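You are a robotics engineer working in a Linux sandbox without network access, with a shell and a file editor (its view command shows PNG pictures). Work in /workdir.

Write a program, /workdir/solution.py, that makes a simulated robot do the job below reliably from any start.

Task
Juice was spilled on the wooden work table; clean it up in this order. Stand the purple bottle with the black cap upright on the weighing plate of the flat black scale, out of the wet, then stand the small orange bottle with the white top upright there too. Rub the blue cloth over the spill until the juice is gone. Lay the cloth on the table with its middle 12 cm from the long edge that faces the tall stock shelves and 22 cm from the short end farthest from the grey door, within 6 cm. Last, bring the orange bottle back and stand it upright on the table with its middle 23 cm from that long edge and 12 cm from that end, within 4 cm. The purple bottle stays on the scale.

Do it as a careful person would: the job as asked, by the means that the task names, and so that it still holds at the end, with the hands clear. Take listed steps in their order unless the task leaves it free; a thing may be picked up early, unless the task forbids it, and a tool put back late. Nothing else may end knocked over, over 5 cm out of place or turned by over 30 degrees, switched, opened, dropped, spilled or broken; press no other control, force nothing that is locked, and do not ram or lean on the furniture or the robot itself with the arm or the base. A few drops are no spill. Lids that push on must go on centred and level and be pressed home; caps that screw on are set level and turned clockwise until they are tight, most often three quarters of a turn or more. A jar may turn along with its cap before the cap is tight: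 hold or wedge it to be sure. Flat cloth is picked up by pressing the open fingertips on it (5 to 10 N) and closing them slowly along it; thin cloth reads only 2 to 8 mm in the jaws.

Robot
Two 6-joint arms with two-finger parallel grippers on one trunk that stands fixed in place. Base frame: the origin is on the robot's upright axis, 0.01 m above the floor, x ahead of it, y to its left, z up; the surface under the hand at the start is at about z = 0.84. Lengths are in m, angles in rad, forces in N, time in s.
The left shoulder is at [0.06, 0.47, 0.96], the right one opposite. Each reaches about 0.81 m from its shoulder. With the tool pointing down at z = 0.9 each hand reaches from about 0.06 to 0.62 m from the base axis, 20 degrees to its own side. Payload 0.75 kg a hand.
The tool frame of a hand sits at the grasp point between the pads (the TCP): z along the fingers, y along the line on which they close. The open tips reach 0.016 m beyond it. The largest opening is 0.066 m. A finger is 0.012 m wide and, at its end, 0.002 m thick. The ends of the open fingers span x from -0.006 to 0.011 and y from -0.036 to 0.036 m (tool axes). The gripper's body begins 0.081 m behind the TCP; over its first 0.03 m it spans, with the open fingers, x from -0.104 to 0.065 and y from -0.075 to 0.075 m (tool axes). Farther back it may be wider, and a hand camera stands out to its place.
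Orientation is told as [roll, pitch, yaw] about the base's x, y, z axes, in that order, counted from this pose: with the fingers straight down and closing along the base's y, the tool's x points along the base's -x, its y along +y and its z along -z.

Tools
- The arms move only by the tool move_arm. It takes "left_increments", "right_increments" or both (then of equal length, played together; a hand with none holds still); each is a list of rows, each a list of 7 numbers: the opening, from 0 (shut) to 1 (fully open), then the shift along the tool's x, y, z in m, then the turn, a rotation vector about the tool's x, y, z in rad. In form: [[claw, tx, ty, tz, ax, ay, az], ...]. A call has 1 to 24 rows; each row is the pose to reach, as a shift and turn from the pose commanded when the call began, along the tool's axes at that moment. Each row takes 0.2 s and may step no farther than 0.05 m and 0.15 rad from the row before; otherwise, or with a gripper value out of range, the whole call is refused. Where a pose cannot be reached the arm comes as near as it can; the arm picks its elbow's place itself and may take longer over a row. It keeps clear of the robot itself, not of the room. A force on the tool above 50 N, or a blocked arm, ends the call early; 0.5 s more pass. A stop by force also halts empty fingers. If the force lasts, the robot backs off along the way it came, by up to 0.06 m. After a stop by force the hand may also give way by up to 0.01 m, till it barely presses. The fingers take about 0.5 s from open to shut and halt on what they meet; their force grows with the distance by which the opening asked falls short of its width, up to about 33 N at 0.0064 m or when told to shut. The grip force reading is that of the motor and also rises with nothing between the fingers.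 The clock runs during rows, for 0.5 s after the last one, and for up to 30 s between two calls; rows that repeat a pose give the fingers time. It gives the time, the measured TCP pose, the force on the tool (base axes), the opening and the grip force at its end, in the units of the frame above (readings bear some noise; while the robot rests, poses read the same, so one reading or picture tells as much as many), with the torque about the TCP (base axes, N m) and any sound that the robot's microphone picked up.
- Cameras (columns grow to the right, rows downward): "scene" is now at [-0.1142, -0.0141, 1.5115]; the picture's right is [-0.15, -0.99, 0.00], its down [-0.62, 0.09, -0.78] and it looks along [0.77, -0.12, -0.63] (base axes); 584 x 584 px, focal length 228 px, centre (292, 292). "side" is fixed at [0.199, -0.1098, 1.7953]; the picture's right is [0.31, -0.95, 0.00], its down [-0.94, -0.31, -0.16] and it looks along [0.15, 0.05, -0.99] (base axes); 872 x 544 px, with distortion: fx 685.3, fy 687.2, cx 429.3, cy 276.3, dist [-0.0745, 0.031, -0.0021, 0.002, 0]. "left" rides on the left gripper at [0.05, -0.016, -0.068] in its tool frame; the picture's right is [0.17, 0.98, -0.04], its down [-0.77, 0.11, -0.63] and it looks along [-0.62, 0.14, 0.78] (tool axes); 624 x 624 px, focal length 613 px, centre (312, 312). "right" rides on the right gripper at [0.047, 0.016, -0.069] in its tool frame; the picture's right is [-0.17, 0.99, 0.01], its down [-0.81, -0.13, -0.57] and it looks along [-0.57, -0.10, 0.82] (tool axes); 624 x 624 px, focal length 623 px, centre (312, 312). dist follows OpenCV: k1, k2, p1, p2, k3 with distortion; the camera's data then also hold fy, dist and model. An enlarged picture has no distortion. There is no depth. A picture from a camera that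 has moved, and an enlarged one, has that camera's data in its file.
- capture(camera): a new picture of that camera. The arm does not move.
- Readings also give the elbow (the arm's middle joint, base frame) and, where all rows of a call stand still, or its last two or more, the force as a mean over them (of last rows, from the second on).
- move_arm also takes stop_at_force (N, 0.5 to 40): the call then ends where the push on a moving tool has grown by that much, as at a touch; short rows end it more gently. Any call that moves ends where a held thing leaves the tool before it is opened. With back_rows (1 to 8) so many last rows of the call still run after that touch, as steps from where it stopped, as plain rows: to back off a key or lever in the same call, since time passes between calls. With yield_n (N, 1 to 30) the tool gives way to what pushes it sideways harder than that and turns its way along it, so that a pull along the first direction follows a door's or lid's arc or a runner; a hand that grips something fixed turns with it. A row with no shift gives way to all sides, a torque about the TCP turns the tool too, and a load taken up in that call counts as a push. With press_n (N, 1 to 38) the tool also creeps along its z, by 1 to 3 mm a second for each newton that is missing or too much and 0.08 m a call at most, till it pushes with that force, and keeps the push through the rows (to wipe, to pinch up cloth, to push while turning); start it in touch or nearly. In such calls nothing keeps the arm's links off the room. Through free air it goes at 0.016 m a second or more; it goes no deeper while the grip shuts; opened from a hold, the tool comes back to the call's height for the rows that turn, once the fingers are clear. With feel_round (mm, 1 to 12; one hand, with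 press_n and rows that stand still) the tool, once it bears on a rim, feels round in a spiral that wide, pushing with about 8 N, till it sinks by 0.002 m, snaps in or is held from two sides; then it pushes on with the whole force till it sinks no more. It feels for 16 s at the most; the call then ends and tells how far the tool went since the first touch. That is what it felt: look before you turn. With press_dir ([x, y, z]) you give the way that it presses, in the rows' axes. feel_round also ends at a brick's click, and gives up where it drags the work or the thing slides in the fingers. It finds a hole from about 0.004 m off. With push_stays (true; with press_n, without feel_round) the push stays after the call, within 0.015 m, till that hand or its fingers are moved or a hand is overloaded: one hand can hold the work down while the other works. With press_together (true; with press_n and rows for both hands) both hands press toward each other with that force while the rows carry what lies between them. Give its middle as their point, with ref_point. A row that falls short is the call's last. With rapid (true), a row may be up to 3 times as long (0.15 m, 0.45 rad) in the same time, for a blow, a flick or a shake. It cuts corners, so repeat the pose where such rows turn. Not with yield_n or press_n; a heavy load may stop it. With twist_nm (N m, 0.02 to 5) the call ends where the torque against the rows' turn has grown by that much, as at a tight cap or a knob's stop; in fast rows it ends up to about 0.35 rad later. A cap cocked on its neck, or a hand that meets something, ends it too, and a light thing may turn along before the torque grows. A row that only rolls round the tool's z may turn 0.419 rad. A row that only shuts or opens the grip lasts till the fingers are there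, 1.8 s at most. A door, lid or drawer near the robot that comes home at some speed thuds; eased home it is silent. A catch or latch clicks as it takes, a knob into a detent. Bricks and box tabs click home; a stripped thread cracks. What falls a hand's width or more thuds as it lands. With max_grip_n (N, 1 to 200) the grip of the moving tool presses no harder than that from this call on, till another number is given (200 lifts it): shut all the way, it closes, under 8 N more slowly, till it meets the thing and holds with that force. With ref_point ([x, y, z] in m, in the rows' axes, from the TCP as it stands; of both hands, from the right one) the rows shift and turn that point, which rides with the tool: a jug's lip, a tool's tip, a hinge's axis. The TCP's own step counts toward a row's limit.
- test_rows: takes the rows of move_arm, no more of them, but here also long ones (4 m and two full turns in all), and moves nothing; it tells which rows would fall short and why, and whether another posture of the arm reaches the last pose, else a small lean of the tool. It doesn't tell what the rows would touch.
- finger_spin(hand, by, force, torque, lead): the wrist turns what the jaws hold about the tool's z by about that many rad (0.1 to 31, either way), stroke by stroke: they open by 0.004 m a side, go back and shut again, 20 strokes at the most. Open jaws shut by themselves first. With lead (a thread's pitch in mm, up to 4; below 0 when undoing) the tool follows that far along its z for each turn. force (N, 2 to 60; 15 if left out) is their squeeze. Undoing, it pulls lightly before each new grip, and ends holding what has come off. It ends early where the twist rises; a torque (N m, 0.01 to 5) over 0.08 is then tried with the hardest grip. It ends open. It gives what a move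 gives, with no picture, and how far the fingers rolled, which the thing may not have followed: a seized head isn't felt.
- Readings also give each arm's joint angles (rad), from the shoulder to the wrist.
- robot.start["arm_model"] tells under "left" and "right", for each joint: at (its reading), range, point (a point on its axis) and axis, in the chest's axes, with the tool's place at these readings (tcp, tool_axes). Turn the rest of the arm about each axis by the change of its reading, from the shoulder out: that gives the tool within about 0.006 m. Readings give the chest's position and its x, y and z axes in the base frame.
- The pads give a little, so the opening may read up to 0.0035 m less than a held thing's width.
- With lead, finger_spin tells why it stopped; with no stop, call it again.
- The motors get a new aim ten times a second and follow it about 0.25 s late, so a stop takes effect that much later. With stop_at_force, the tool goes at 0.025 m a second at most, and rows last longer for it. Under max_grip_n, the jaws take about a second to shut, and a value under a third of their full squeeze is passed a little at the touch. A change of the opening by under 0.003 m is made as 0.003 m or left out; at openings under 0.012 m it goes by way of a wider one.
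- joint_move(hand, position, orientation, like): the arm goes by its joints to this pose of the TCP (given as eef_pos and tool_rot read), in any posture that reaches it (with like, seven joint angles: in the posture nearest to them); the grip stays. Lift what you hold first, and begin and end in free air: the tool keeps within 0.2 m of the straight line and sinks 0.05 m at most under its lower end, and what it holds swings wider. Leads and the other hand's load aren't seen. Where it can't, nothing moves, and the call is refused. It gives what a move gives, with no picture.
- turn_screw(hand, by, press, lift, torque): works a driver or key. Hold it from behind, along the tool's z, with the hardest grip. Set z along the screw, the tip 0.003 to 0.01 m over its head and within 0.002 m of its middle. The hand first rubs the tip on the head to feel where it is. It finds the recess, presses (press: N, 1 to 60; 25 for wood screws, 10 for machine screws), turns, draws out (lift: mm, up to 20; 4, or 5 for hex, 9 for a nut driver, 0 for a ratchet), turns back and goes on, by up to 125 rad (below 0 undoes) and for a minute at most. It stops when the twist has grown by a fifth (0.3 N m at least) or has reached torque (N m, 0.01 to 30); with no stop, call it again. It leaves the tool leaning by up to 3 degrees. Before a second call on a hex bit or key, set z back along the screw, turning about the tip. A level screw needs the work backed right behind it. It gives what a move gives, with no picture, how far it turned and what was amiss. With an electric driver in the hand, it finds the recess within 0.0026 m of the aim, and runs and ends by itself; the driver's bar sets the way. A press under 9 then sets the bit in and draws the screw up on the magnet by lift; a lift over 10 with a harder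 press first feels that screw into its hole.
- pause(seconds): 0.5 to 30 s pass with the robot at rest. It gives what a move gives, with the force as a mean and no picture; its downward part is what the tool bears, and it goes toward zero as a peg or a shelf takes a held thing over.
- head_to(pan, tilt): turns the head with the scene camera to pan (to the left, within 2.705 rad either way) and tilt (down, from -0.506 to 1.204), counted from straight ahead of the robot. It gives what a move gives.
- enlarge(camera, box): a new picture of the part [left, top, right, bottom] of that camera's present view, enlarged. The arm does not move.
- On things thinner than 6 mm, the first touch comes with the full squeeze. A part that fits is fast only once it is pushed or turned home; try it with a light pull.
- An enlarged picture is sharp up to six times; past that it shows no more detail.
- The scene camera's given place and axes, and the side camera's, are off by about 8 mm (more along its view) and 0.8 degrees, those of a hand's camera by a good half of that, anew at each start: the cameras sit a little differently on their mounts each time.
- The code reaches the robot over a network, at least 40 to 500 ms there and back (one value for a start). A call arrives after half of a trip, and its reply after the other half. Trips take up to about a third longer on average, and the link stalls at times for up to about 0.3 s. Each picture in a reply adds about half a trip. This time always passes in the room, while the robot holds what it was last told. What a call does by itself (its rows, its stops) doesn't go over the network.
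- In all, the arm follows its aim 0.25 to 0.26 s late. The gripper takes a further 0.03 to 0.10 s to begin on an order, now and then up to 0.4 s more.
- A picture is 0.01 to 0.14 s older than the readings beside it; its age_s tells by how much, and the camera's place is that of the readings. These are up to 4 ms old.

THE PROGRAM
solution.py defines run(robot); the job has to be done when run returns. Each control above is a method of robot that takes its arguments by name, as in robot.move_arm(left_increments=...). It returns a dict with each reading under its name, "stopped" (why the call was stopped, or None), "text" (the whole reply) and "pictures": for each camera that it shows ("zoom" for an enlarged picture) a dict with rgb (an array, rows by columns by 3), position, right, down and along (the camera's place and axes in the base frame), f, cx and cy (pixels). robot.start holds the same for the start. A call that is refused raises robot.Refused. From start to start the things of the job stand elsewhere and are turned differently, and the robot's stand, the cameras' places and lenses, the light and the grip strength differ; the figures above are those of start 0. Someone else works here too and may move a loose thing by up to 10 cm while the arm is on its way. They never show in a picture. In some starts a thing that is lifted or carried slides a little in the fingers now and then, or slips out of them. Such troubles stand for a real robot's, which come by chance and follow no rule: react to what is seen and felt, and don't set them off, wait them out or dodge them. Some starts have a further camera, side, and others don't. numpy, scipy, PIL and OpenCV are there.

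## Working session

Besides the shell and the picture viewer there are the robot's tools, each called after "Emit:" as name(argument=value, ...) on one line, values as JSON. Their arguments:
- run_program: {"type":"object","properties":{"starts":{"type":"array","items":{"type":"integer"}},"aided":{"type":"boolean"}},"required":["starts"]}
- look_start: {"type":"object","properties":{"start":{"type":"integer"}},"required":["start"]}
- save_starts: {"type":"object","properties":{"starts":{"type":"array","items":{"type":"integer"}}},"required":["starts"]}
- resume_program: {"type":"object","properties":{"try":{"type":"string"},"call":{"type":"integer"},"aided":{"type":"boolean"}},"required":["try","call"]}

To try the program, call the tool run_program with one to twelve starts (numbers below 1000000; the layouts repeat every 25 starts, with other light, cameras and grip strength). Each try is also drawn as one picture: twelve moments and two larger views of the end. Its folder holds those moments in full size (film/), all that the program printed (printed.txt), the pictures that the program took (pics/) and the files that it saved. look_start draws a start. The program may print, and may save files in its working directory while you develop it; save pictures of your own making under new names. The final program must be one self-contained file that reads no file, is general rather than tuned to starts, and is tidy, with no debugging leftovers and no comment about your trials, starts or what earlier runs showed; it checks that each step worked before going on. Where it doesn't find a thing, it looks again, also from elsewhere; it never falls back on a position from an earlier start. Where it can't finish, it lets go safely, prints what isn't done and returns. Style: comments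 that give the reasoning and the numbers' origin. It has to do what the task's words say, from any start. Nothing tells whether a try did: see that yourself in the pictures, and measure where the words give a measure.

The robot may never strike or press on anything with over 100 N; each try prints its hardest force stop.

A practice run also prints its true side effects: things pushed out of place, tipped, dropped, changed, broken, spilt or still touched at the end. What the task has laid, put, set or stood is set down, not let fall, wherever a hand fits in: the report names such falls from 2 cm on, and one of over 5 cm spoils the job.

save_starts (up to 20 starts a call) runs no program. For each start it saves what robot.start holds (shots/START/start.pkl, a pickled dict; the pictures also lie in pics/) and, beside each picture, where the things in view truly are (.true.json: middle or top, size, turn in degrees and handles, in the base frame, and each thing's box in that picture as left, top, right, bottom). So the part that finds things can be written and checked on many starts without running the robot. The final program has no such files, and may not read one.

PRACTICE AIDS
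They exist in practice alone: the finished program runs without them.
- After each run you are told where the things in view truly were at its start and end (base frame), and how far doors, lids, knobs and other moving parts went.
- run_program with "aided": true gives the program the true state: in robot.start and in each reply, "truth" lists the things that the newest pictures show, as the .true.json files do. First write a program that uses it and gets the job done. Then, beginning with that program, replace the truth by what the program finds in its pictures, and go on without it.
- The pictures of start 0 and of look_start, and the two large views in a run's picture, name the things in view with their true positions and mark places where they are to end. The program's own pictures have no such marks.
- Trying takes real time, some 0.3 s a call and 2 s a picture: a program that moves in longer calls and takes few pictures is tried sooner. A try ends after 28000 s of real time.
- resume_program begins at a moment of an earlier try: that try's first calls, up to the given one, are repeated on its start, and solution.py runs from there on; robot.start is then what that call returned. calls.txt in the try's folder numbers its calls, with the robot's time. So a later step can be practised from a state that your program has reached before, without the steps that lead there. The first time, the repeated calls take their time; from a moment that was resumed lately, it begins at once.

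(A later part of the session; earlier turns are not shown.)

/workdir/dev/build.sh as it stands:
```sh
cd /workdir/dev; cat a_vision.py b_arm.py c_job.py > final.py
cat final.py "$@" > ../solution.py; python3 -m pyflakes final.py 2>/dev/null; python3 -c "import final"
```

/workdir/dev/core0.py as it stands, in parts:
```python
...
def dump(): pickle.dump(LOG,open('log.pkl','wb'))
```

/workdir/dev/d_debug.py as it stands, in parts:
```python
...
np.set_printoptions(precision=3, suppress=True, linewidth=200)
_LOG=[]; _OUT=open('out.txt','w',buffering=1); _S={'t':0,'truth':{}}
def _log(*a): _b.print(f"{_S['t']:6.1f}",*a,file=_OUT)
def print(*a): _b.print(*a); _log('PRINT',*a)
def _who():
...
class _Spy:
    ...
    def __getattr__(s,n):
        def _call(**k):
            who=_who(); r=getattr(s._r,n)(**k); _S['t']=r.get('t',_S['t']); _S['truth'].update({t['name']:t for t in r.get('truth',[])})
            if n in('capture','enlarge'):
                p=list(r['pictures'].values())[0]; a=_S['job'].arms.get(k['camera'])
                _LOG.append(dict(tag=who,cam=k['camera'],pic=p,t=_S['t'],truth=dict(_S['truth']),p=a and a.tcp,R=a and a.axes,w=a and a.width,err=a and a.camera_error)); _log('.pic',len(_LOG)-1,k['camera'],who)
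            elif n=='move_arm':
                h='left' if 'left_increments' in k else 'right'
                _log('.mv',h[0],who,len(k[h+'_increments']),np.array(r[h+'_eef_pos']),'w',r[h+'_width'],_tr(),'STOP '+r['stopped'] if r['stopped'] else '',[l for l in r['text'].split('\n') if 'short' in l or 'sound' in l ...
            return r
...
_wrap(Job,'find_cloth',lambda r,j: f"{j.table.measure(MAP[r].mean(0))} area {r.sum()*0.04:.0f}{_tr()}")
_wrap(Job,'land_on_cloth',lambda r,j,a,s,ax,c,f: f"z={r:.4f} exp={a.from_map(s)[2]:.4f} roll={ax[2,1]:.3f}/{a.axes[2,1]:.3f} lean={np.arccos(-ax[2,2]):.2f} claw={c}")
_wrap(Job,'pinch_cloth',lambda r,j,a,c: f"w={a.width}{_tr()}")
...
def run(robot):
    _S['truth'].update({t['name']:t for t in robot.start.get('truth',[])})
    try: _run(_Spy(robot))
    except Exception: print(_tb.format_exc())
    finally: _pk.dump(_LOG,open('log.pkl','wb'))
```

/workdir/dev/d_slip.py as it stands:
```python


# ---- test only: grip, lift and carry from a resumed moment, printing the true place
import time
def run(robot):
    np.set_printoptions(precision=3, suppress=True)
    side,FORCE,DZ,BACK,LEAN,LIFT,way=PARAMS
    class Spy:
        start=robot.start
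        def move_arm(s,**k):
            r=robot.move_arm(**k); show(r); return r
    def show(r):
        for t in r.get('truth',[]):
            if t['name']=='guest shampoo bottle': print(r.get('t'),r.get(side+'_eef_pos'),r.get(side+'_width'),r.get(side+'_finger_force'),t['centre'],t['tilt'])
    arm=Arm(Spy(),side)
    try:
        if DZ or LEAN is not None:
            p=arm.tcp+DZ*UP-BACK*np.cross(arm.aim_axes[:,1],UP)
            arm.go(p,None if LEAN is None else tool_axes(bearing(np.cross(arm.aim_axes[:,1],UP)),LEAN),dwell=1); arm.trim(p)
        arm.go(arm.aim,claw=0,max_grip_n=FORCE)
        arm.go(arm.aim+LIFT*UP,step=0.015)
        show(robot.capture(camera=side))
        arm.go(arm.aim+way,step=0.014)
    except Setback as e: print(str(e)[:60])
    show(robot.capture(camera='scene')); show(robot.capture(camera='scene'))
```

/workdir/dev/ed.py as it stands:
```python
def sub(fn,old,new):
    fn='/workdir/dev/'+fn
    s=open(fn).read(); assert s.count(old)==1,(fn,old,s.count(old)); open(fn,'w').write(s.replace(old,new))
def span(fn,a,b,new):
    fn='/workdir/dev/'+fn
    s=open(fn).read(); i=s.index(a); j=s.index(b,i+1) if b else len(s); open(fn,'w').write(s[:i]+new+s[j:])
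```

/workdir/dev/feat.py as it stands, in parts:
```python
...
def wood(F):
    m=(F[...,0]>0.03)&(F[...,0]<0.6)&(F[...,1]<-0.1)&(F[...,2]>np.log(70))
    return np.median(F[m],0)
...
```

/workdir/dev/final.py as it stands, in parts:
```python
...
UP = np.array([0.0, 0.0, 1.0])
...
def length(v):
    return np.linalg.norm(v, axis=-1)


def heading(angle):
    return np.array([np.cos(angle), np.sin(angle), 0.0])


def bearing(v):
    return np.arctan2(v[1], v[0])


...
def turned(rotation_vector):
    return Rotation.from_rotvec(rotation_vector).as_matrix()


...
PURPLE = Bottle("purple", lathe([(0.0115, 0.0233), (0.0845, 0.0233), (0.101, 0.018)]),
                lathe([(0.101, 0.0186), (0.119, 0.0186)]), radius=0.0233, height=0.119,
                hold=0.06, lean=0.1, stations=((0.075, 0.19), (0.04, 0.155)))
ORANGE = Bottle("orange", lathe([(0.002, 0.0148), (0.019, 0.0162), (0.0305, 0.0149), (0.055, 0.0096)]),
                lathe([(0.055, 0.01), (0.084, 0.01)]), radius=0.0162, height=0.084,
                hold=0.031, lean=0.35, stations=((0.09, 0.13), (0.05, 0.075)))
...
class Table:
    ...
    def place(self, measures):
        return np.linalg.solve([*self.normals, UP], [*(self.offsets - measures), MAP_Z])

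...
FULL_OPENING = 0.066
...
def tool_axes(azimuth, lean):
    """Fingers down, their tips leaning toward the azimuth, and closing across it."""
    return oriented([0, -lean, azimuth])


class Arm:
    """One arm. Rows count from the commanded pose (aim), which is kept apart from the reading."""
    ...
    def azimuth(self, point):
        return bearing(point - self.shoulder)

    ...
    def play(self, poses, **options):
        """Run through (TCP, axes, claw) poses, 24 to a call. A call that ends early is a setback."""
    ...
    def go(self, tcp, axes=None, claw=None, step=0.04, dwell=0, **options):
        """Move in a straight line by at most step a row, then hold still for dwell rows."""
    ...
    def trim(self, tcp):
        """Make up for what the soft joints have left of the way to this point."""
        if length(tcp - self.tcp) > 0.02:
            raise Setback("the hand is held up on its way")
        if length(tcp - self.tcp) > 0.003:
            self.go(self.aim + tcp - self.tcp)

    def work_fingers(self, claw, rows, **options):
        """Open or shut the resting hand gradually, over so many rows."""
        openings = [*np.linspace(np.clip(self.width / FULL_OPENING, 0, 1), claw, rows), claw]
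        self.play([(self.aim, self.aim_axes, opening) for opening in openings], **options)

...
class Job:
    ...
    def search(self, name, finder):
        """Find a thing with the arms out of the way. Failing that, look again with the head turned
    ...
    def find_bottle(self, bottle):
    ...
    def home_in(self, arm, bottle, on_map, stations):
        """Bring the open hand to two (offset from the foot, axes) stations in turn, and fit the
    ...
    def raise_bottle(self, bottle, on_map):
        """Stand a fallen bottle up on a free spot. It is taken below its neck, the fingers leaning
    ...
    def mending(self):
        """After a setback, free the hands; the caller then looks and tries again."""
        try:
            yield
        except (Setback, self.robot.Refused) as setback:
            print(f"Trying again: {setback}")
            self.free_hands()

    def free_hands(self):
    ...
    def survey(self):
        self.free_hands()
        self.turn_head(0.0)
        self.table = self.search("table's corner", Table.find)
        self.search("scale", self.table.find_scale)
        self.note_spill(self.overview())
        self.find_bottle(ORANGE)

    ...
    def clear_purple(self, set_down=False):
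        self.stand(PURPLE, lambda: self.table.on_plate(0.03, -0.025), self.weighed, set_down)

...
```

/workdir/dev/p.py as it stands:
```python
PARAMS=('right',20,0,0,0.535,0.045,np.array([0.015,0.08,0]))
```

Emit:
resume_program(try="018_start112", call=231, aided=true)

```text
start 112: the program ran to its end; ended at 403 s after 8 calls; force stops 0; side effects: table shampoo is still touched; picture: runs/021_start112/film.png
truly, at the start (base frame, m): talc bottle middle [0.417, -0.082, 0.917], turned -57.0 degrees; table scale pan top [0.388, -0.256, 0.877], turned -178.0 degrees; guest shampoo bottle middle [0.424, 0.185, 0.896], turned -161.0 degrees; blue cleaning cloth middle [0.555, -0.03, 0.86], its own corners [[0.638, 0.04, 0.86], [0.491, 0.051, 0.86], [0.475, -0.095, 0.86], [0.622, -0.107, 0.86]], 100% lying open; work table top [1.237, 0.134, 0.859], turned 177.0 degrees; talc cap middle [0.417, -0.082, 0.969], turned -57.0 degrees; table scale tare button middle [0.329, -0.154, 0.878], slid to -0.0 (shut 0.0, open 0.002); guest shampoo flip top middle [0.424, 0.186, 0.937], turned to -0.0 degrees (shut 0.0, open 150.0); table scale middle [0.387, -0.238, 0.868], turned -178.0 degrees; water softener tap middle [0.742, -0.21, 1.094], turned to 0.0 degrees (shut 0.0, open 90.0)
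truly, at the end (base frame, m): talc bottle middle [0.415, -0.289, 0.935], turned -79.0 degrees; table scale pan top [0.388, -0.256, 0.877], turned -178.0 degrees; guest shampoo bottle middle [0.362, -0.103, 0.961], turned 149.0 degrees; blue cleaning cloth middle [0.484, 0.194, 0.864], its own corners [[0.532, 0.145, 0.86], [0.474, 0.244, 0.86], [0.423, 0.209, 0.86], [0.484, 0.123, 0.86]], 40% lying open; work table top [1.237, 0.134, 0.859], turned 177.0 degrees; table scale middle [0.387, -0.238, 0.868], turned -178.0 degrees; talc cap middle [0.415, -0.289, 0.987], turned -79.0 degrees; water softener tap middle [0.742, -0.21, 1.094], turned to 0.0 degrees (shut 0.0, open 90.0); plasters drawer middle [0.608, 0.16, 0.733], slid to 0.0 (shut 0.0, open 0.272); face cream lid middle [0.779, -0.018, 0.902], turned 177.0 degrees; face cream jar middle [0.779, -0.018, 0.882], turned 177.0 degrees
truly, parts that move: table scale tare button slides from 0 (shut) to 2 (open) mm: -0 at the start, -0 to -0 on the way, -0 at the end; guest shampoo flip top turns from 0 (shut) to 150 (open) degrees: -0 at the start, -0 to -0 on the way, -0 at the end; water softener tap turns from 0 (shut) to 90 (open) degrees: 0 at the start, 0 to 0 on the way, 0 at the end; plasters drawer slides from 0 (shut) to 272 (open) mm: 0 at the start, 0 to 0 on the way, 0 at the end
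394.1 [0.3507, -0.1815, 0.9051] 0.0659 0.1 [0.349, -0.18, 0.914] 0
395.2 [0.3485, -0.1839, 0.9017] 0.0659 0.0 [0.349, -0.18, 0.914] 0
397.3 [0.3484, -0.1843, 0.9014] 0.0319 17.7 [0.35, -0.18, 0.914] 0
398.9 [0.3438, -0.1866, 0.9363] 0.0319 17.6 [0.346, -0.183, 0.948] 1
None None None None [0.346, -0.183, 0.949] 1
401.6 [0.3602, -0.1074, 0.9491] 0.0319 18.3 [0.362, -0.103, 0.961] 1
None None None None [0.362, -0.103, 0.961] 1
None None None None [0.362, -0.103, 0.961] 1
```

```bash
cd /workdir/dev && python3 - <<'EOF'
from ed import *
sub('d_slip.py','''        arm.go(arm.aim,claw=0''','''        else: time.sleep(1.7)
        arm.go(arm.aim,claw=0''')
EOF
echo "PARAMS=('right',20,0,0,None,0.045,np.array([0.015,0.08,0]))" > p.py; sh build.sh d_slip.py p.py
```

```text
(no output)
```

Emit:
resume_program(try="018_start112", call=231, aided=true)

```text
start 112: the program ran to its end; ended at 402 s after 6 calls; force stops 0; side effects: table shampoo is still touched; picture: runs/022_start112/film.png
truly, at the start (base frame, m): talc bottle middle [0.417, -0.082, 0.917], turned -57.0 degrees; table scale pan top [0.388, -0.256, 0.877], turned -178.0 degrees; guest shampoo bottle middle [0.424, 0.185, 0.896], turned -161.0 degrees; blue cleaning cloth middle [0.555, -0.03, 0.86], its own corners [[0.638, 0.04, 0.86], [0.491, 0.051, 0.86], [0.475, -0.095, 0.86], [0.622, -0.107, 0.86]], 100% lying open; work table top [1.237, 0.134, 0.859], turned 177.0 degrees; talc cap middle [0.417, -0.082, 0.969], turned -57.0 degrees; table scale tare button middle [0.329, -0.154, 0.878], slid to -0.0 (shut 0.0, open 0.002); guest shampoo flip top middle [0.424, 0.186, 0.937], turned to -0.0 degrees (shut 0.0, open 150.0); table scale middle [0.387, -0.238, 0.868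], turned -178.0 degrees; water softener tap middle [0.742, -0.21, 1.094], turned to 0.0 degrees (shut 0.0, open 90.0)
truly, at the end (base frame, m): talc bottle middle [0.415, -0.289, 0.935], turned -79.0 degrees; table scale pan top [0.388, -0.256, 0.877], turned -178.0 degrees; guest shampoo bottle middle [0.366, -0.102, 0.959], turned 149.0 degrees; blue cleaning cloth middle [0.484, 0.194, 0.864], its own corners [[0.532, 0.145, 0.86], [0.474, 0.244, 0.86], [0.423, 0.209, 0.86], [0.484, 0.123, 0.86]], 40% lying open; work table top [1.237, 0.134, 0.859], turned 177.0 degrees; table scale middle [0.387, -0.238, 0.868], turned -178.0 degrees; talc cap middle [0.415, -0.289, 0.987], turned -79.0 degrees; water softener tap middle [0.742, -0.21, 1.094], turned to 0.0 degrees (shut 0.0, open 90.0); plasters drawer middle [0.608, 0.16, 0.733], slid to 0.0 (shut 0.0, open 0.272); face cream lid middle [0.779, -0.018, 0.902], turned 177.0 degrees; face cream jar middle [0.779, -0.018, 0.882], turned 177.0 degrees
truly, parts that move: table scale tare button slides from 0 (shut) to 2 (open) mm: -0 at the start, -0 to -0 on the way, -0 at the end; guest shampoo flip top turns from 0 (shut) to 150 (open) degrees: -0 at the start, -0 to -0 on the way, -0 at the end; water softener tap turns from 0 (shut) to 90 (open) degrees: 0 at the start, 0 to 0 on the way, 0 at the end; plasters drawer slides from 0 (shut) to 272 (open) mm: 0 at the start, 0 to 0 on the way, 0 at the end
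396.6 [0.348, -0.183, 0.9046] 0.0317 17.8 [0.349, -0.18, 0.914] 0
398.3 [0.3464, -0.1846, 0.937] 0.0317 17.1 [0.348, -0.181, 0.946] 2
None None None None [0.348, -0.181, 0.946] 2
400.9 [0.365, -0.1063, 0.9498] 0.0317 17.6 [0.366, -0.103, 0.959] 0
None None None None [0.366, -0.102, 0.959] 0
None None None None [0.366, -0.102, 0.959] 0
```

```bash
cd /workdir/dev && cat > d_slip.py <<'EOF'


# ---- test only: grip in another way at a resumed moment, hold the bottle up, print its true place
def run(robot):
    side,FORCE,DZ,BACK,LEAN,LIFT,END=PARAMS
    now=[0]
    class Spy:
        start=robot.start
        def move_arm(s,**k):
            r=robot.move_arm(**k); show(r); now[0]=r['t']; return r
    def show(r):
        for t in r.get('truth',[]):
            if t['name']=='guest shampoo bottle': print(r.get('t'),r.get(side+'_eef_pos'),r.get(side+'_width'),r.get(side+'_finger_force'),t['centre'],t['tilt'])
    arm=Arm(Spy(),side)
    try:
        ahead=np.cross(arm.aim_axes[:,1],UP)
        arm.go(arm.tcp+DZ*UP-BACK*ahead,None if LEAN is None else tool_axes(bearing(ahead),LEAN))
        arm.go(arm.aim,claw=0,max_grip_n=FORCE)
        arm.go(arm.aim+LIFT*UP,step=0.015)
        while now[0]<END: arm.go(arm.aim)
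    except Setback as e: print(str(e)[:60])
    show(robot.capture(camera='scene')); show(robot.capture(camera='scene'))
EOF
echo "PARAMS=('right',20,-0.005,0.003,None,0.045,397.5)" > p.py; sh build.sh d_slip.py p.py
```

```text
(no output)
```

Emit:
resume_program(try="018_start112", call=229, aided=true)

```text
start 112: the program ran to its end; ended at 399 s after 7 calls; force stops 0; side effects: table shampoo is still touched; picture: runs/023_start112/film.png
truly, at the start (base frame, m): talc bottle middle [0.417, -0.082, 0.917], turned -57.0 degrees; table scale pan top [0.388, -0.256, 0.877], turned -178.0 degrees; guest shampoo bottle middle [0.424, 0.185, 0.896], turned -161.0 degrees; blue cleaning cloth middle [0.555, -0.03, 0.86], its own corners [[0.638, 0.04, 0.86], [0.491, 0.051, 0.86], [0.475, -0.095, 0.86], [0.622, -0.107, 0.86]], 100% lying open; work table top [1.237, 0.134, 0.859], turned 177.0 degrees; talc cap middle [0.417, -0.082, 0.969], turned -57.0 degrees; table scale tare button middle [0.329, -0.154, 0.878], slid to -0.0 (shut 0.0, open 0.002); guest shampoo flip top middle [0.424, 0.186, 0.937], turned to -0.0 degrees (shut 0.0, open 150.0); table scale middle [0.387, -0.238, 0.868], turned -178.0 degrees; water softener tap middle [0.742, -0.21, 1.094], turned to 0.0 degrees (shut 0.0, open 90.0)
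truly, at the end (base frame, m): talc bottle middle [0.415, -0.289, 0.935], turned -79.0 degrees; table scale pan top [0.388, -0.256, 0.877], turned -178.0 degrees; guest shampoo bottle middle [0.34, -0.189, 0.916], turned 151.0 degrees; blue cleaning cloth middle [0.484, 0.194, 0.864], its own corners [[0.532, 0.145, 0.86], [0.474, 0.244, 0.86], [0.423, 0.209, 0.86], [0.484, 0.123, 0.86]], 40% lying open; work table top [1.237, 0.134, 0.859], turned 177.0 degrees; guest shampoo flip top middle [0.339, -0.193, 0.958], turned to -0.0 degrees (shut 0.0, open 150.0); table scale tare button middle [0.329, -0.154, 0.878], slid to -0.0 (shut 0.0, open 0.002); table scale middle [0.387, -0.238, 0.868], turned -178.0 degrees; talc cap middle [0.415, -0.289, 0.987], turned -79.0 degrees; water softener tap middle [0.742, -0.21, 1.094], turned to 0.0 degrees (shut 0.0, open 90.0)
truly, parts that move: table scale tare button slides from 0 (shut) to 2 (open) mm: -0 at the start, -0 to -0 on the way, -0 at the end; guest shampoo flip top turns from 0 (shut) to 150 (open) degrees: -0 at the start, -0 to -0 on the way, -0 at the end; water softener tap turns from 0 (shut) to 90 (open) degrees: 0 at the start, 0 to 0 on the way, 0 at the end
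392.2 [0.3479, -0.1823, 0.9023] 0.0659 0.1 [0.349, -0.18, 0.914] 0
394.3 [0.3471, -0.1826, 0.9013] 0.0317 17.3 [0.348, -0.179, 0.914] 0
395.9 [0.3433, -0.1864, 0.9293] 0.0329 0.1 [0.345, -0.183, 0.916] 4
397.0 [0.3437, -0.1869, 0.9308] 0.0258 17.1 [0.34, -0.189, 0.916] 6
398.1 [0.3439, -0.1867, 0.931] 0.0258 16.8 [0.34, -0.189, 0.916] 6
None None None None [0.34, -0.189, 0.916] 6
None None None None [0.34, -0.189, 0.916] 6
```

```bash
cd /workdir/dev && cat > d_slip.py <<'EOF'


# ---- test only: slacken the fingers on a lifted bottle, for several ways of gripping
def run(robot):
    out=open('out.txt','w',buffering=1)
    job=Job(robot); job.survey(); job.find_bottle(PURPLE)
    def truth():
        for cam in ('left','scene'):
            for t in robot.capture(camera=cam)['truth']:
                if t['name']=='guest shampoo bottle': return t
    arm=job.arms['left']; rng=np.random.default_rng(int(job.head.wood.sum()*100))
    for k in rng.permutation(len(CONFIGS)):
        lean,h,ahead,c,force=CONFIGS[k]
        t=truth()
        if t is None or t['centre'][2]<0.8: return
        for _ in range(3):
            if t['tilt']>30:
                with job.mending(): job.raise_bottle(ORANGE,job.find_bottle(ORANGE))
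                job.free_hands(); t=truth()
        foot=np.array([*t['centre'][:2],t['foot_top_z'][0]])
        if arm.parked:
            m=job.find_bottle(ORANGE); az=arm.azimuth(foot)
            seen,_=job.home_in(arm,ORANGE,m,[(u*UP-b*heading(az),tool_axes(az,0.35)) for b,u in ORANGE.stations]); err=seen.foot-foot
        az=arm.azimuth(foot); axes=tool_axes(az,lean); p=foot+err+h*UP-ahead*np.sin(lean)*heading(az)
        with suppress(Setback):
            arm.go(p+0.02*UP,axes,1,step=0.02); arm.go(p,step=0.01); arm.trim(p); arm.trim(p)
            arm.go(arm.aim,claw=0,max_grip_n=force); g=arm.tcp; w=arm.width
            arm.go(arm.aim+(c+0.014)*UP,step=0.015)
        up=arm.tcp; a=truth()
        with suppress(Setback): arm.play([(arm.aim,arm.aim_axes,x) for x in ((w+0.0015)/FULL_OPENING,(w+0.0015)/FULL_OPENING,0,0,0)])
        b=truth(); w2=arm.width
        with suppress(Setback): arm.work_fingers(1,4)
        e=truth()
        if b is None or e is None: print(CONFIGS[k],'gone',file=out); return
        d=(np.array(b['centre'])-a['centre'])@turned(az*UP)
        print(f"{lean} h{h} a{ahead} F{force} | h={(g-foot-err)[2]*1000:.0f} back={-(g-foot-err)@heading(az)*1000:.0f} c={(up-g)[2]*1000:.0f} d={d[0]*1000:.0f},{d[1]*1000:.0f},{d[2]*1000:.0f} tilt={b['tilt']} w={w2*1000:.0f} end={e['tilt']}",file=out)
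EOF
echo "CONFIGS=[(l,h,a,0.032,20) for l in (0.1,0.35,0.55) for h in (0.030,0.023) for a in ((0,) if l<0.2 else (0,0.008,0.016))]*2" > p.py; sh build.sh d_slip.py p.py
```

```text
(no output)
```

Emit:
run_program(starts=[100,106], aided=true)

```text
start 100: the program ran to its end; ended at 204 s after 170 calls; force stops 0; side effects: table shampoo on the floor; the hand isn't clear of talc; picture: runs/024_start100/film.png
truly, at the start (base frame, m): talc bottle middle [0.333, -0.033, 0.898], turned 146.0 degrees; table scale pan top [0.441, -0.231, 0.858], turned -176.0 degrees; guest shampoo bottle middle [0.49, 0.207, 0.877], turned -144.0 degrees; blue cleaning cloth middle [0.574, 0.022, 0.841], its own corners [[0.646, 0.103, 0.841], [0.499, 0.093, 0.841], [0.505, -0.054, 0.841], [0.652, -0.044, 0.841]], 100% lying open; work table top [1.224, 0.285, 0.84], turned -174.0 degrees; talc cap middle [0.333, -0.033, 0.95], turned 146.0 degrees; table scale tare button middle [0.379, -0.131, 0.859], slid to -0.0 (shut 0.0, open 0.002); table scale middle [0.44, -0.213, 0.849], turned -176.0 degrees; guest shampoo flip top middle [0.489, 0.208, 0.919], turned to -0.0 degrees (shut 0.0, open 150.0)
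truly, at the end (base frame, m): talc bottle middle [0.315, -0.034, 0.898], turned 174.0 degrees; table scale pan top [0.441, -0.231, 0.858], turned -176.0 degrees; guest shampoo bottle middle [0.213, 0.04, 0.027], turned 64.0 degrees; blue cleaning cloth middle [0.574, 0.022, 0.841], its own corners [[0.646, 0.103, 0.841], [0.499, 0.093, 0.841], [0.505, -0.054, 0.841], [0.652, -0.044, 0.841]], 100% lying open; work table top [1.224, 0.285, 0.84], turned -174.0 degrees; talc cap middle [0.315, -0.034, 0.95], turned 174.0 degrees; table scale tare button middle [0.379, -0.131, 0.859], slid to -0.0 (shut 0.0, open 0.002); table scale middle [0.44, -0.213, 0.849], turned -176.0 degrees; face cream lid middle [0.794, 0.067, 0.883], turned -174.0 degrees; face cream jar middle [0.794, 0.067, 0.863], turned -174.0 degrees
truly, parts that move: table scale tare button slides from 0 (shut) to 2 (open) mm: -0 at the start, -0 to -0 on the way, -0 at the end; guest shampoo flip top turns from 0 (shut) to 150 (open) degrees: -0 at the start, -0 to -0 on the way, -0 at the end; plasters drawer slides from 0 (shut) to 272 (open) mm: 0 at the start, 0 to 0 on the way, 0 at the end

start 106: the program ran to its end; ended at 315 s after 250 calls; force stops 0; side effects: table shampoo tipped; table shampoo on the floor; picture: runs/024_start106/film.png
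truly, at the start (base frame, m): talc bottle middle [0.453, -0.085, 0.908], turned -44.0 degrees; table scale pan top [0.426, -0.268, 0.868], turned -178.0 degrees; guest shampoo bottle middle [0.519, 0.127, 0.887], turned -108.0 degrees; blue cleaning cloth middle [0.582, -0.054, 0.851], its own corners [[0.664, 0.015, 0.851], [0.518, 0.026, 0.851], [0.503, -0.12, 0.851], [0.65, -0.131, 0.851]], 100% lying open; work table top [1.263, 0.112, 0.85], turned 177.0 degrees; talc cap middle [0.453, -0.085, 0.96], turned -44.0 degrees; table scale tare button middle [0.367, -0.166, 0.869], slid to -0.0 (shut 0.0, open 0.002); table scale middle [0.426, -0.25, 0.859], turned -178.0 degrees; guest shampoo flip top middle [0.518, 0.127, 0.929], turned to -0.0 degrees (shut 0.0, open 150.0)
truly, at the end (base frame, m): talc bottle middle [0.453, -0.085, 0.908], turned -44.0 degrees; table scale pan top [0.426, -0.268, 0.868], turned -178.0 degrees; guest shampoo bottle middle [0.394, -0.043, 0.015], turned 171.0 degrees; blue cleaning cloth middle [0.582, -0.054, 0.851], its own corners [[0.664, 0.015, 0.851], [0.518, 0.026, 0.851], [0.503, -0.12, 0.851], [0.65, -0.131, 0.851]], 100% lying open; work table top [1.263, 0.112, 0.85], turned 177.0 degrees; talc cap middle [0.453, -0.085, 0.96], turned -44.0 degrees; table scale middle [0.426, -0.25, 0.859], turned -178.0 degrees; face cream lid middle [0.806, -0.042, 0.893], turned 177.0 degrees; face cream jar middle [0.806, -0.042, 0.873], turned 177.0 degrees
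truly, parts that move: table scale tare button slides from 0 (shut) to 2 (open) mm: -0 at the start, -0 to -0 on the way, -0 at the end; guest shampoo flip top turns from 0 (shut) to 150 (open) degrees: -0 at the start, -0 to -0 on the way, -0 at the end; plasters drawer slides from 0 (shut) to 272 (open) mm: 0 at the start, 0 to 0 on the way, 0 at the end
Trying again: the orange bottle has been moved
```

```bash
cd /workdir/runs; for d in 024_*; do echo $d; sort $d/out.txt; done
```

```text
024_start100
0.1 h0.023 a0 F20 | h=18 back=2 c=21 d=-74,-125,-873 tilt=0 w=0 end=0
0.1 h0.03 a0 F20 | h=26 back=1 c=23 d=-1,-2,-24 tilt=0 w=25 end=0
0.35 h0.023 a0 F20 | h=19 back=2 c=25 d=6,1,-1 tilt=1 w=29 end=0
0.35 h0.023 a0.016 F20 | h=19 back=7 c=21 d=4,-0,-19 tilt=0 w=30 end=0
0.55 h0.023 a0 F20 | h=21 back=0 c=24 d=1,-1,-6 tilt=1 w=30 end=0
0.55 h0.023 a0.008 F20 | h=21 back=4 c=22 d=3,-2,-21 tilt=8 w=30 end=0
0.55 h0.023 a0.008 F20 | h=21 back=5 c=25 d=-65,-63,-47 tilt=97 w=0 end=97
0.55 h0.023 a0.016 F20 | h=21 back=8 c=20 d=-5,-1,-20 tilt=0 w=31 end=0
0.55 h0.03 a0.016 F20 | h=26 back=9 c=25 d=-3,-2,-24 tilt=1 w=26 end=0
024_start106
0.1 h0.023 a0 F20 | h=19 back=3 c=24 d=-2,-1,-2 tilt=0 w=29 end=0
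0.35 h0.023 a0 F20 | h=20 back=1 c=24 d=-1,-0,-24 tilt=1 w=28 end=0
0.35 h0.023 a0.016 F20 | h=21 back=8 c=31 d=-6,1,-30 tilt=9 w=26 end=0
0.35 h0.03 a0 F20 | h=27 back=2 c=22 d=-72,-20,-46 tilt=102 w=0 end=102
0.35 h0.03 a0 F20 | h=36 back=-2 c=28 d=-1,1,-28 tilt=3 w=21 end=0
0.35 h0.03 a0.008 F20 | h=31 back=2 c=24 d=-2,0,-24 tilt=1 w=23 end=0
0.55 h0.023 a0.008 F20 | h=22 back=4 c=20 d=-61,-4,-40 tilt=92 w=0 end=92
0.55 h0.03 a0 F20 | h=29 back=-0 c=25 d=8,11,-898 tilt=97 w=0 end=97
0.55 h0.03 a0.008 F20 | h=28 back=6 c=21 d=0,0,-20 tilt=3 w=26 end=0
```

```bash
cd /workdir/dev && python3 - <<'EOF'
from ed import *
sub('d_slip.py',"job.survey(); job.find_bottle(PURPLE)","job.survey(); job.clear_purple(); job.relay_spot=lambda: job.table.place([0.18,0.2])")
sub('d_slip.py',"max_grip_n=force)","max_grip_n=force or 20)")
sub('d_slip.py',"for x in ((w+0.0015)/FULL_OPENING,(w+0.0015)/FULL_OPENING,0,0,0)","for x in [(w+0.0015)/FULL_OPENING]*3+[0]*3*bool(force)")
sub('d_slip.py',"            if t['tilt']>30:","            if t is None or t['centre'][2]<0.8: return\n            if t['tilt']>30:")
sub('d_slip.py',"(c+0.014)","(c+0.018)")
EOF
echo "CONFIGS=[(l,0.025,a,0.032,f) for l,a in ((0.1,0.016),(0.35,0),(0.35,0.016),(0.55,0),(0.55,0.016)) for f in (0,6,20)]*3" > p.py; sh build.sh d_slip.py p.py
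cat > slipsum.py <<'EOF'
import sys,glob,re,collections
D=collections.defaultdict(list)
for f in sorted(glob.glob(f'/workdir/runs/{sys.argv[1]}_*/out.txt')):
    for l in open(f):
        if '|' not in l: print(l.strip()); continue
        k,r=l.split('|'); d=re.search(r'd=(\S+)',r).group(1).split(','); g=lambda n:int(re.search(' '+n+r'=(-?\d+)',r).group(1))
        D[k].append('X' if g('end')>30 or int(d[2])<-100 else '.' if int(d[2])>-8 else f"{int(d[0])}/{g('tilt')}")
for k in sorted(D): print(k,' '.join(D[k]))
EOF
```

```text
(no output)
```

Emit:
run_program(starts=[100,125,113], aided=true)

```text
start 100: the program ran to its end; ended at 2332 s after 1723 calls; force stops 12, the hardest at 52 N; side effects: table shampoo tipped; guest shampoo bottle was let fall 4 cm into its place; picture: runs/025_start100/film.png
truly, at the start (base frame, m): talc bottle middle [0.333, -0.033, 0.898], turned 146.0 degrees; table scale pan top [0.441, -0.231, 0.858], turned -176.0 degrees; guest shampoo bottle middle [0.49, 0.207, 0.877], turned -144.0 degrees; blue cleaning cloth middle [0.574, 0.022, 0.841], its own corners [[0.646, 0.103, 0.841], [0.499, 0.093, 0.841], [0.505, -0.054, 0.841], [0.652, -0.044, 0.841]], 100% lying open; work table top [1.224, 0.285, 0.84], turned -174.0 degrees; talc cap middle [0.333, -0.033, 0.95], turned 146.0 degrees; table scale tare button middle [0.379, -0.131, 0.859], slid to -0.0 (shut 0.0, open 0.002); table scale middle [0.44, -0.213, 0.849], turned -176.0 degrees; guest shampoo flip top middle [0.489, 0.208, 0.919], turned to -0.0 degrees (shut 0.0, open 150.0)
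truly, at the end (base frame, m): talc bottle middle [0.469, -0.252, 0.916], turned 117.0 degrees; table scale pan top [0.441, -0.231, 0.858], turned -176.0 degrees; guest shampoo bottle middle [0.397, 0.213, 0.855], turned 84.0 degrees; blue cleaning cloth middle [0.574, 0.022, 0.841], its own corners [[0.646, 0.103, 0.841], [0.499, 0.093, 0.841], [0.505, -0.054, 0.841], [0.652, -0.044, 0.841]], 100% lying open; work table top [1.224, 0.285, 0.84], turned -174.0 degrees; guest shampoo flip top middle [0.357, 0.225, 0.851], turned to -0.0 degrees (shut 0.0, open 150.0); talc cap middle [0.469, -0.252, 0.968], turned 117.0 degrees; face cream lid middle [0.794, 0.067, 0.883], turned -174.0 degrees; face cream jar middle [0.794, 0.067, 0.863], turned -174.0 degrees; table scale tare button middle [0.379, -0.131, 0.859], slid to -0.0 (shut 0.0, open 0.002); table scale middle [0.44, -0.213, 0.849], turned -176.0 degrees
truly, parts that move: table scale tare button slides from 0 (shut) to 2 (open) mm: -0 at the start, -0 to -0 on the way, -0 at the end; guest shampoo flip top turns from 0 (shut) to 150 (open) degrees: -0 at the start, -0 to -0 on the way, -0 at the end; plasters drawer slides from 0 (shut) to 272 (open) mm: 0 at the start, 0 to 0 on the way, 0 at the end; water softener tap turns from 0 (shut) to 90 (open) degrees: 0 at the start, 0 to 0 on the way, 0 at the end
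Trying again: the orange bottle isn't between the fingers
Trying again: stopped in row 1 (left hand): the force on the tool passed its limit at 50 N (the readings are from after the stop); the commanded pose is now the measured one
Trying again: stopped in row 1 (left hand): the force on the tool passed its limit at 50 N (the readings are from after the stop); the commanded pose is now the measured one
Trying again: stopped in row 1 (left hand): the force on the tool passed its limit at 50 N (the readings are from after the stop); the commanded pose is now the measured one
Trying again: stopped in row 1 (left hand): the force on the tool passed its limit at 50 N (the readings are from after the stop); the commanded pose is now the measured one
Trying again: stopped in row 1 (left hand): the force on the tool passed its limit at 52 N (the readings are from after the stop); the commanded pose is now the measured one
Trying again: stopped in row 1 (left hand): the force on the tool passed its limit at 50 N (the readings are from after the stop); the commanded pose is now the measured one
Trying again: stopped in row 1 (left hand): the force on the tool passed its limit at 50 N (the readings are from after the stop); the commanded pose is now the measured one
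Trying again: stopped in row 1 (left hand): the force on the tool passed its limit at 50 N (the readings are from after the stop); the commanded pose is now the measured one
Trying again: stopped in row 1 (left hand): the force on the tool passed its limit at 50 N (the readings are from after the stop); the commanded pose is now the measured one
Trying again: stopped in row 1 (left hand): the force on the tool passed its limit at 50 N (the readings are from after the stop); the commanded pose is now the measured one
Trying again: stopped in row 1 (left hand): the force on the tool passed its limit at 50 N (the readings are from after the stop); the commanded pose is now the measured one
Trying again: stopped in row 1 (left hand): the force on the tool passed its limit at 50 N (the readings are from after the stop); the commanded pose is now the measured one
Trying again: the orange bottle isn't where it was
Trying again: the orange bottle isn't where it was
Trying again: the orange bottle isn't where it was
Trying again: the orange bottle isn't where it was

start 125: the program ran to its end; ended at 3269 s after 1839 calls; force stops 9, the hardest at 59 N; side effects: none; picture: runs/025_start125/film.png
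truly, at the start (base frame, m): talc bottle middle [0.333, -0.033, 0.898], turned 146.0 degrees; table scale pan top [0.441, -0.231, 0.858], turned -176.0 degrees; guest shampoo bottle middle [0.49, 0.207, 0.877], turned -144.0 degrees; blue cleaning cloth middle [0.574, 0.022, 0.841], its own corners [[0.646, 0.103, 0.841], [0.499, 0.093, 0.841], [0.505, -0.054, 0.841], [0.652, -0.044, 0.841]], 100% lying open; work table top [1.224, 0.285, 0.84], turned -174.0 degrees; talc cap middle [0.333, -0.033, 0.95], turned 146.0 degrees; table scale tare button middle [0.379, -0.131, 0.859], slid to -0.0 (shut 0.0, open 0.002); guest shampoo flip top middle [0.489, 0.208, 0.919], turned to -0.0 degrees (shut 0.0, open 150.0); table scale middle [0.44, -0.213, 0.849], turned -176.0 degrees
truly, at the end (base frame, m): talc bottle middle [0.465, -0.253, 0.916], turned 116.0 degrees; table scale pan top [0.441, -0.231, 0.858], turned -176.0 degrees; guest shampoo bottle middle [0.493, 0.18, 0.877], turned 127.0 degrees; blue cleaning cloth middle [0.574, 0.022, 0.841], its own corners [[0.646, 0.103, 0.841], [0.499, 0.093, 0.841], [0.505, -0.054, 0.841], [0.652, -0.044, 0.841]], 100% lying open; work table top [1.224, 0.285, 0.84], turned -174.0 degrees; guest shampoo flip top middle [0.494, 0.18, 0.919], turned to -0.0 degrees (shut 0.0, open 150.0); talc cap middle [0.465, -0.253, 0.968], turned 116.0 degrees; face cream lid middle [0.794, 0.067, 0.883], turned -174.0 degrees; face cream jar middle [0.794, 0.067, 0.863], turned -174.0 degrees; table scale tare button middle [0.379, -0.131, 0.859], slid to -0.0 (shut 0.0, open 0.002); table scale middle [0.44, -0.213, 0.849], turned -176.0 degrees
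truly, parts that move: table scale tare button slides from 0 (shut) to 2 (open) mm: -0 at the start, -0 to -0 on the way, -0 at the end; guest shampoo flip top turns from 0 (shut) to 150 (open) degrees: -0 at the start, -0 to -0 on the way, -0 at the end; plasters drawer slides from 0 (shut) to 272 (open) mm: 0 at the start, 0 to 0 on the way, 0 at the end; water softener tap turns from 0 (shut) to 90 (open) degrees: 0 at the start, 0 to 0 on the way, 0 at the end
Trying again: the orange bottle isn't between the fingers
Trying again: stopped in row 1 (left hand): the force on the tool passed its limit at 56 N (the readings are from after the stop); the commanded pose is now the measured one
Trying again: stopped in row 1 (left hand): the force on the tool passed its limit at 50 N (the readings are from after the stop); the commanded pose is now the measured one
Trying again: stopped in row 1 (left hand): the force on the tool passed its limit at 50 N (the readings are from after the stop); the commanded pose is now the measured one
Trying again: stopped in row 1 (left hand): the force on the tool passed its limit at 50 N (the readings are from after the stop); the commanded pose is now the measured one
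Trying again: the orange bottle isn't between the fingers
Trying again: stopped in row 1 (left hand): the force on the tool passed its limit at 55 N (the readings are from after the stop); the commanded pose is now the measured one
Trying again: stopped in row 1 (left hand): the force on the tool passed its limit at 59 N (the readings are from after the stop); the commanded pose is now the measured one
Trying again: stopped in row 1 (left hand): the force on the tool passed its limit at 50 N (the readings are from after the stop); the commanded pose is now the measured one
Trying again: stopped in row 1 (left hand): the force on the tool passed its limit at 52 N (the readings are from after the stop); the commanded pose is now the measured one
Trying again: stopped in row 1 (left hand): the force on the tool passed its limit at 55 N (the readings are from after the stop); the commanded pose is now the measured one
Trying again: the orange bottle has been moved
Trying again: the orange bottle has been moved
Trying again: the orange bottle has been moved

start 113: the program crashed; ended at 511 s after 396 calls; force stops 1, the hardest at 61 N; side effects: table shampoo tipped; picture: runs/025_start113/film.png
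truly, at the start (base frame, m): talc bottle middle [0.455, -0.103, 0.906], turned -161.0 degrees; table scale pan top [0.414, -0.281, 0.866], turned 176.0 degrees; guest shampoo bottle middle [0.435, 0.216, 0.885], turned -127.0 degrees; blue cleaning cloth middle [0.574, -0.064, 0.849], its own corners [[0.66, 0.0, 0.849], [0.514, 0.02, 0.849], [0.491, -0.126, 0.849], [0.637, -0.145, 0.849]], 100% lying open; work table top [1.264, 0.063, 0.848], turned 174.0 degrees; talc cap middle [0.455, -0.103, 0.958], turned -161.0 degrees; table scale tare button middle [0.366, -0.174, 0.867], slid to -0.0 (shut 0.0, open 0.002); guest shampoo flip top middle [0.434, 0.217, 0.926], turned to -0.0 degrees (shut 0.0, open 150.0); table scale middle [0.415, -0.263, 0.857], turned 176.0 degrees
truly, at the end (base frame, m): talc bottle middle [0.439, -0.309, 0.924], turned 179.0 degrees; table scale pan top [0.414, -0.281, 0.866], turned 176.0 degrees; guest shampoo bottle middle [0.465, 0.172, 0.862], turned -169.0 degrees; blue cleaning cloth middle [0.574, -0.064, 0.849], its own corners [[0.66, 0.0, 0.849], [0.514, 0.02, 0.849], [0.491, -0.126, 0.849], [0.637, -0.145, 0.849]], 100% lying open; work table top [1.264, 0.063, 0.848], turned 174.0 degrees; guest shampoo flip top middle [0.472, 0.131, 0.859], turned to -0.0 degrees (shut 0.0, open 150.0); talc cap middle [0.439, -0.309, 0.976], turned 179.0 degrees; table scale middle [0.415, -0.263, 0.857], turned 176.0 degrees; table scale tare button middle [0.366, -0.174, 0.867], slid to -0.0 (shut 0.0, open 0.002)
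truly, parts that move: table scale tare button slides from 0 (shut) to 2 (open) mm: -0 at the start, -0 to -0 on the way, -0 at the end; guest shampoo flip top turns from 0 (shut) to 150 (open) degrees: -0 at the start, -0 to -0 on the way, -0 at the end; water softener tap turns from 0 (shut) to 90 (open) degrees: 0 at the start, 0 to 0 on the way, 0 at the end; plasters drawer slides from 0 (shut) to 272 (open) mm: 0 at the start, 0 to 0 on the way, 0 at the end
Trying again: stopped in row 1 (left hand): the force on the tool passed its limit at 61 N (the readings are from after the stop); the commanded pose is now the measured one
Trying again: the orange bottle has been moved
Trying again: stopped in row 17 (left hand): the held thing left the tool; the commanded pose is now the measured one
Traceback (most recent call last):
  File "solution.py", line 1136, in mending
    yield
  File "solution.py", line 1228, in run
    with job.mending(): job.raise_bottle(ORANGE,job.find_bottle(ORANGE))
                        ~~~~~~~~~~~~~~~~^^^^^^^^^^^^^^^^^^^^^^^^^^^^^^^^
  File "solution.py", line 964, in raise_bottle
    arm.glide(above, tool_axes(azimuth + 0.5 * forward, slant))
    ~~~~~~~~~^^^^^^^^^^^^^^^^^^^^^^^^^^^^^^^^^^^^^^^^^^^^^^^^^^
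  File "solution.py", line 588, in glide
    self.go(tcp, axes, step=0.014)
    ~~~~~~~^^^^^^^^^^^^^^^^^^^^^^^
  File "solution.py", line 576, in go
    self.play([(self.aim + part * (tcp - self.aim), oriented(angles + part * turn),
    ~~~~~~~~~^^^^^^^^^^^^^^^^^^^^^^^^^^^^^^^^^^^^^^^^^^^^^^^^^^^^^^^^^^^^^^^^^^^^^^
  File "solution.py", line 562, in play
    raise Setback(reply["stopped"] or "the arm fell short of a pose")
<run_path>.Setback: stopped in row 17 (left hand): the held thing left the tool; the commanded pose is now the measured one

During handling of the above exception, another exception occurred:

Traceback (most recent call last):
  File "solution.py", line 1228, in run
    with job.mending(): job.raise_bottle(ORANGE,job.find_bottle(ORANGE))
         ~~~~~~~~~~~^^
  File "solution.py", line 1139, in mending
    self.free_hands()
    ~~~~~~~~~~~~~~~^^
  File "solution.py", line 1149, in free_hands
    raise Lost(f"the {arm.side} arm is stuck")
<run_path>.Lost: the left arm is stuck
```

```bash
cd /workdir/dev; python3 slipsum.py 025
```

```text
0.1 h0.025 a0.016 F0  X 0/0 -2/0 -2/0 -1/0 X X X
0.1 h0.025 a0.016 F20  X X X 5/0 -2/0 3/0 X
0.1 h0.025 a0.016 F6  . . X . . X X .
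0.35 h0.025 a0 F0  X X X 3/0 0/0 X
0.35 h0.025 a0 F20  -1/1 X X X 4/1 0/0
0.35 h0.025 a0 F6  X X X . . X X
0.35 h0.025 a0.016 F0  X -4/0 X X X X
0.35 h0.025 a0.016 F20  -1/3 X X X X X
0.35 h0.025 a0.016 F6  . . . X . X . X X
0.55 h0.025 a0 F0  X -1/0 . . X -4/0 X
0.55 h0.025 a0 F20  -3/1 X X -3/0 -3/1 -3/0
0.55 h0.025 a0 F6  X X . . . X .
0.55 h0.025 a0.016 F0  . -2/0 -2/0 -4/0 X 4/0
0.55 h0.025 a0.016 F20  -4/1 -2/0 X X X X X
0.55 h0.025 a0.016 F6  . X X X . . X
```

```bash
cd /workdir/runs; cat 025_start113/out.txt; echo; head -36 025_start125/out.txt | sed 's/h0.025 //'; head -3 025_start113/calls.txt
```

```text
0.1 h0.025 a0.016 F20 | h=24 back=2 c=27 d=5,-0,-28 tilt=0 w=24 end=0
0.1 h0.025 a0.016 F6 | h=22 back=2 c=28 d=0,0,0 tilt=2 w=32 end=0
0.35 h0.025 a0.016 F6 | h=21 back=7 c=31 d=0,0,0 tilt=1 w=33 end=92
0.55 h0.025 a0 F0 | h=19 back=3 c=30 d=-1,-1,-2 tilt=0 w=33 end=0
0.35 h0.025 a0 F6 | h=19 back=2 c=21 d=1,1,1 tilt=0 w=32 end=0
0.55 h0.025 a0.016 F6 | h=27 back=7 c=24 d=0,0,0 tilt=2 w=32 end=97
0.55 h0.025 a0.016 F20 | h=21 back=9 c=20 d=-98,18,-42 tilt=97 w=0 end=97
0.35 h0.025 a0.016 F6 | h=20 back=6 c=20 d=0,0,0 tilt=3 w=32 end=0
0.55 h0.025 a0 F6 | h=25 back=-2 c=21 d=0,0,0 tilt=2 w=33 end=0
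0.1 h0.025 a0.016 F0 | h=24 back=2 c=38 d=-2,-0,-38 tilt=0 w=34 end=0
0.1 h0.025 a0.016 F6 | h=27 back=-1 c=32 d=0,0,0 tilt=2 w=33 end=0
0.1 h0.025 a0.016 F0 | h=24 back=-0 c=34 d=-1,0,-35 tilt=0 w=34 end=0
0.35 h0.025 a0.016 F6 | h=27 back=3 c=22 d=0,0,0 tilt=2 w=33 end=97

0.55 a0.016 F0 | h=22 back=10 c=26 d=-4,-1,-26 tilt=0 w=34 end=0
0.55 a0 F6 | h=21 back=2 c=27 d=0,0,0 tilt=1 w=32 end=0
0.35 a0.016 F20 | h=22 back=6 c=28 d=-62,11,-49 tilt=92 w=0 end=92
0.55 a0 F6 | h=21 back=2 c=25 d=0,0,0 tilt=1 w=32 end=97
0.35 a0 F6 | h=20 back=1 c=25 d=0,0,0 tilt=1 w=32 end=0
0.35 a0.016 F0 | h=24 back=7 c=29 d=-60,-60,-52 tilt=97 w=35 end=97
0.55 a0 F6 | h=21 back=1 c=26 d=0,0,1 tilt=1 w=32 end=0
0.35 a0.016 F6 | h=20 back=7 c=27 d=0,0,0 tilt=2 w=32 end=0
0.35 a0 F0 | h=21 back=2 c=26 d=3,-0,-27 tilt=0 w=35 end=0
0.55 a0.016 F20 | h=21 back=11 c=27 d=-100,-13,-51 tilt=97 w=0 end=97
0.55 a0.016 F0 | h=0 back=-58 c=23 d=0,0,0 tilt=97 w=33 end=97
0.1 a0.016 F20 | h=20 back=3 c=25 d=-2,-0,-24 tilt=0 w=27 end=0
0.35 a0.016 F6 | h=23 back=8 c=35 d=0,0,0 tilt=1 w=32 end=97
0.35 a0 F6 | h=23 back=2 c=28 d=0,0,0 tilt=2 w=32 end=97
0.35 a0.016 F20 | h=21 back=7 c=25 d=-97,19,-48 tilt=97 w=0 end=97
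0.1 a0.016 F6 | h=21 back=3 c=24 d=0,0,0 tilt=2 w=32 end=97
0.1 a0.016 F6 | h=20 back=3 c=24 d=0,0,0 tilt=2 w=32 end=97
0.1 a0.016 F6 | h=20 back=3 c=24 d=0,0,0 tilt=2 w=32 end=0
0.55 a0 F20 | h=22 back=1 c=25 d=-3,-2,-26 tilt=0 w=28 end=0
0.35 a0.016 F6 | h=21 back=8 c=27 d=0,0,0 tilt=1 w=32 end=97
0.55 a0.016 F0 | h=21 back=9 c=25 d=4,-0,-25 tilt=0 w=35 end=0
0.55 a0.016 F6 | h=21 back=10 c=26 d=0,0,0 tilt=1 w=32 end=0
0.55 a0.016 F20 | h=22 back=9 c=25 d=-84,-60,-47 tilt=97 w=0 end=97
0.35 a0.016 F20 | h=20 back=7 c=27 d=-98,-33,-49 tilt=97 w=0 end=97
0.1 a0.016 F0 | h=21 back=3 c=23 d=-104,-4,-46 tilt=97 w=35 end=97
0.55 a0 F0 | h=21 back=1 c=25 d=-75,-63,-48 tilt=97 w=35 end=97
0.55 a0.016 F20 | h=21 back=11 c=30 d=0,0,0 tilt=96 w=0 end=96
0.35 a0 F0 | h=22 back=1 c=25 d=0,1,-26 tilt=0 w=35 end=0
0.55 a0 F20 | h=21 back=2 c=26 d=-3,1,-25 tilt=1 w=28 end=0
0.55 a0.016 F6 | h=21 back=11 c=28 d=0,0,0 tilt=1 w=32 end=0
0.1 a0.016 F20 | h=20 back=3 c=27 d=3,-1,-28 tilt=0 w=25 end=0
0.35 a0 F20 | h=20 back=3 c=35 d=-57,-171,-58 tilt=97 w=0 end=97
0.35 a0 F0 | h=20 back=2 c=25 d=-63,71,-48 tilt=97 w=35 end=97
0.35 a0.016 F0 | h=21 back=7 c=25 d=-108,-17,-46 tilt=92 w=34 end=92
0.55 a0 F0 | h=22 back=1 c=24 d=-4,-1,-25 tilt=0 w=35 end=0
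0.55 a0.016 F6 | h=22 back=9 c=25 d=0,0,0 tilt=1 w=32 end=97
1 2.6 s move_arm
2 3.5 s joint_move
3 5.8 s move_arm
```

```bash
cd /workdir/dev && python3 - <<'EOF'
from ed import *
sub('d_slip.py',"open('out.txt'","open('slip.txt'")
sub('d_slip.py',"            arm.go(arm.aim+(c+0.018)*UP,step=0.015)\n","""            arm.go(arm.aim+(c+0.01)*UP,step=0.015)
            for _ in range(4):
                if g[2]+c-arm.tcp[2]>0.0015: arm.go(arm.aim+(g[2]+c-arm.tcp[2])*UP)
""")
sub('d_slip.py',"        foot=np.array(","        if t['tilt']>30: return\n        foot=np.array(")
sub('d_slip.py','print(f"{lean} h{h} a{ahead} F{force} |','_b.print(f"c{c} {lean} |')
sub('d_slip.py',"print(CONFIGS[k]","_b.print(CONFIGS[k]")
sub('slipsum.py','out.txt','slip.txt')
sub('d_debug.py',"np.array(r[h+'_eef_pos']),'w'","np.array(r[h+'_eef_pos']),'f',round(float(length(r[h+'_contact_force']))),'w'")
sub('d_debug.py',"                h='left' if 'left_increments' in k else 'right'\n","""                h='left' if 'left_increments' in k else 'right'; a=_S['job'].arms[h]
                _MV.append(dict(who=who,h=h,aim=a.aim,axes=a.aim_axes,k=k,r={x:y for x,y in r.items() if x.startswith(h) or x in('t','stopped')}))
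""")
sub('d_debug.py',"_LOG=[];","_LOG=[]; _MV=[];")
sub('d_debug.py',"finally: _pk.dump(_LOG,open('log.pkl','wb'))","finally: _pk.dump(_LOG[-250:],open('log.pkl','wb')); _pk.dump((robot.start.get('arm_model'),_MV),open('mv.pkl','wb'))")
sub('d_debug.py',"np.arccos(-ax[2,2])","np.arccos(min(1,-ax[2,2]))")
sub('d_debug.py',"def print(*a): _b.print(*a); _log('PRINT',*a)","def print(*a): _b.print(str(a[0])[:70]); _log('PRINT',*a)")
EOF
echo "CONFIGS=[(l,0.026,0.008,c,20) for l in (0.35,0.55) for c in (0.009,0.013,0.017,0.021)]*4" > p.py; sh build.sh d_slip.py p.py d_debug.py
```

```text
(no output)
```

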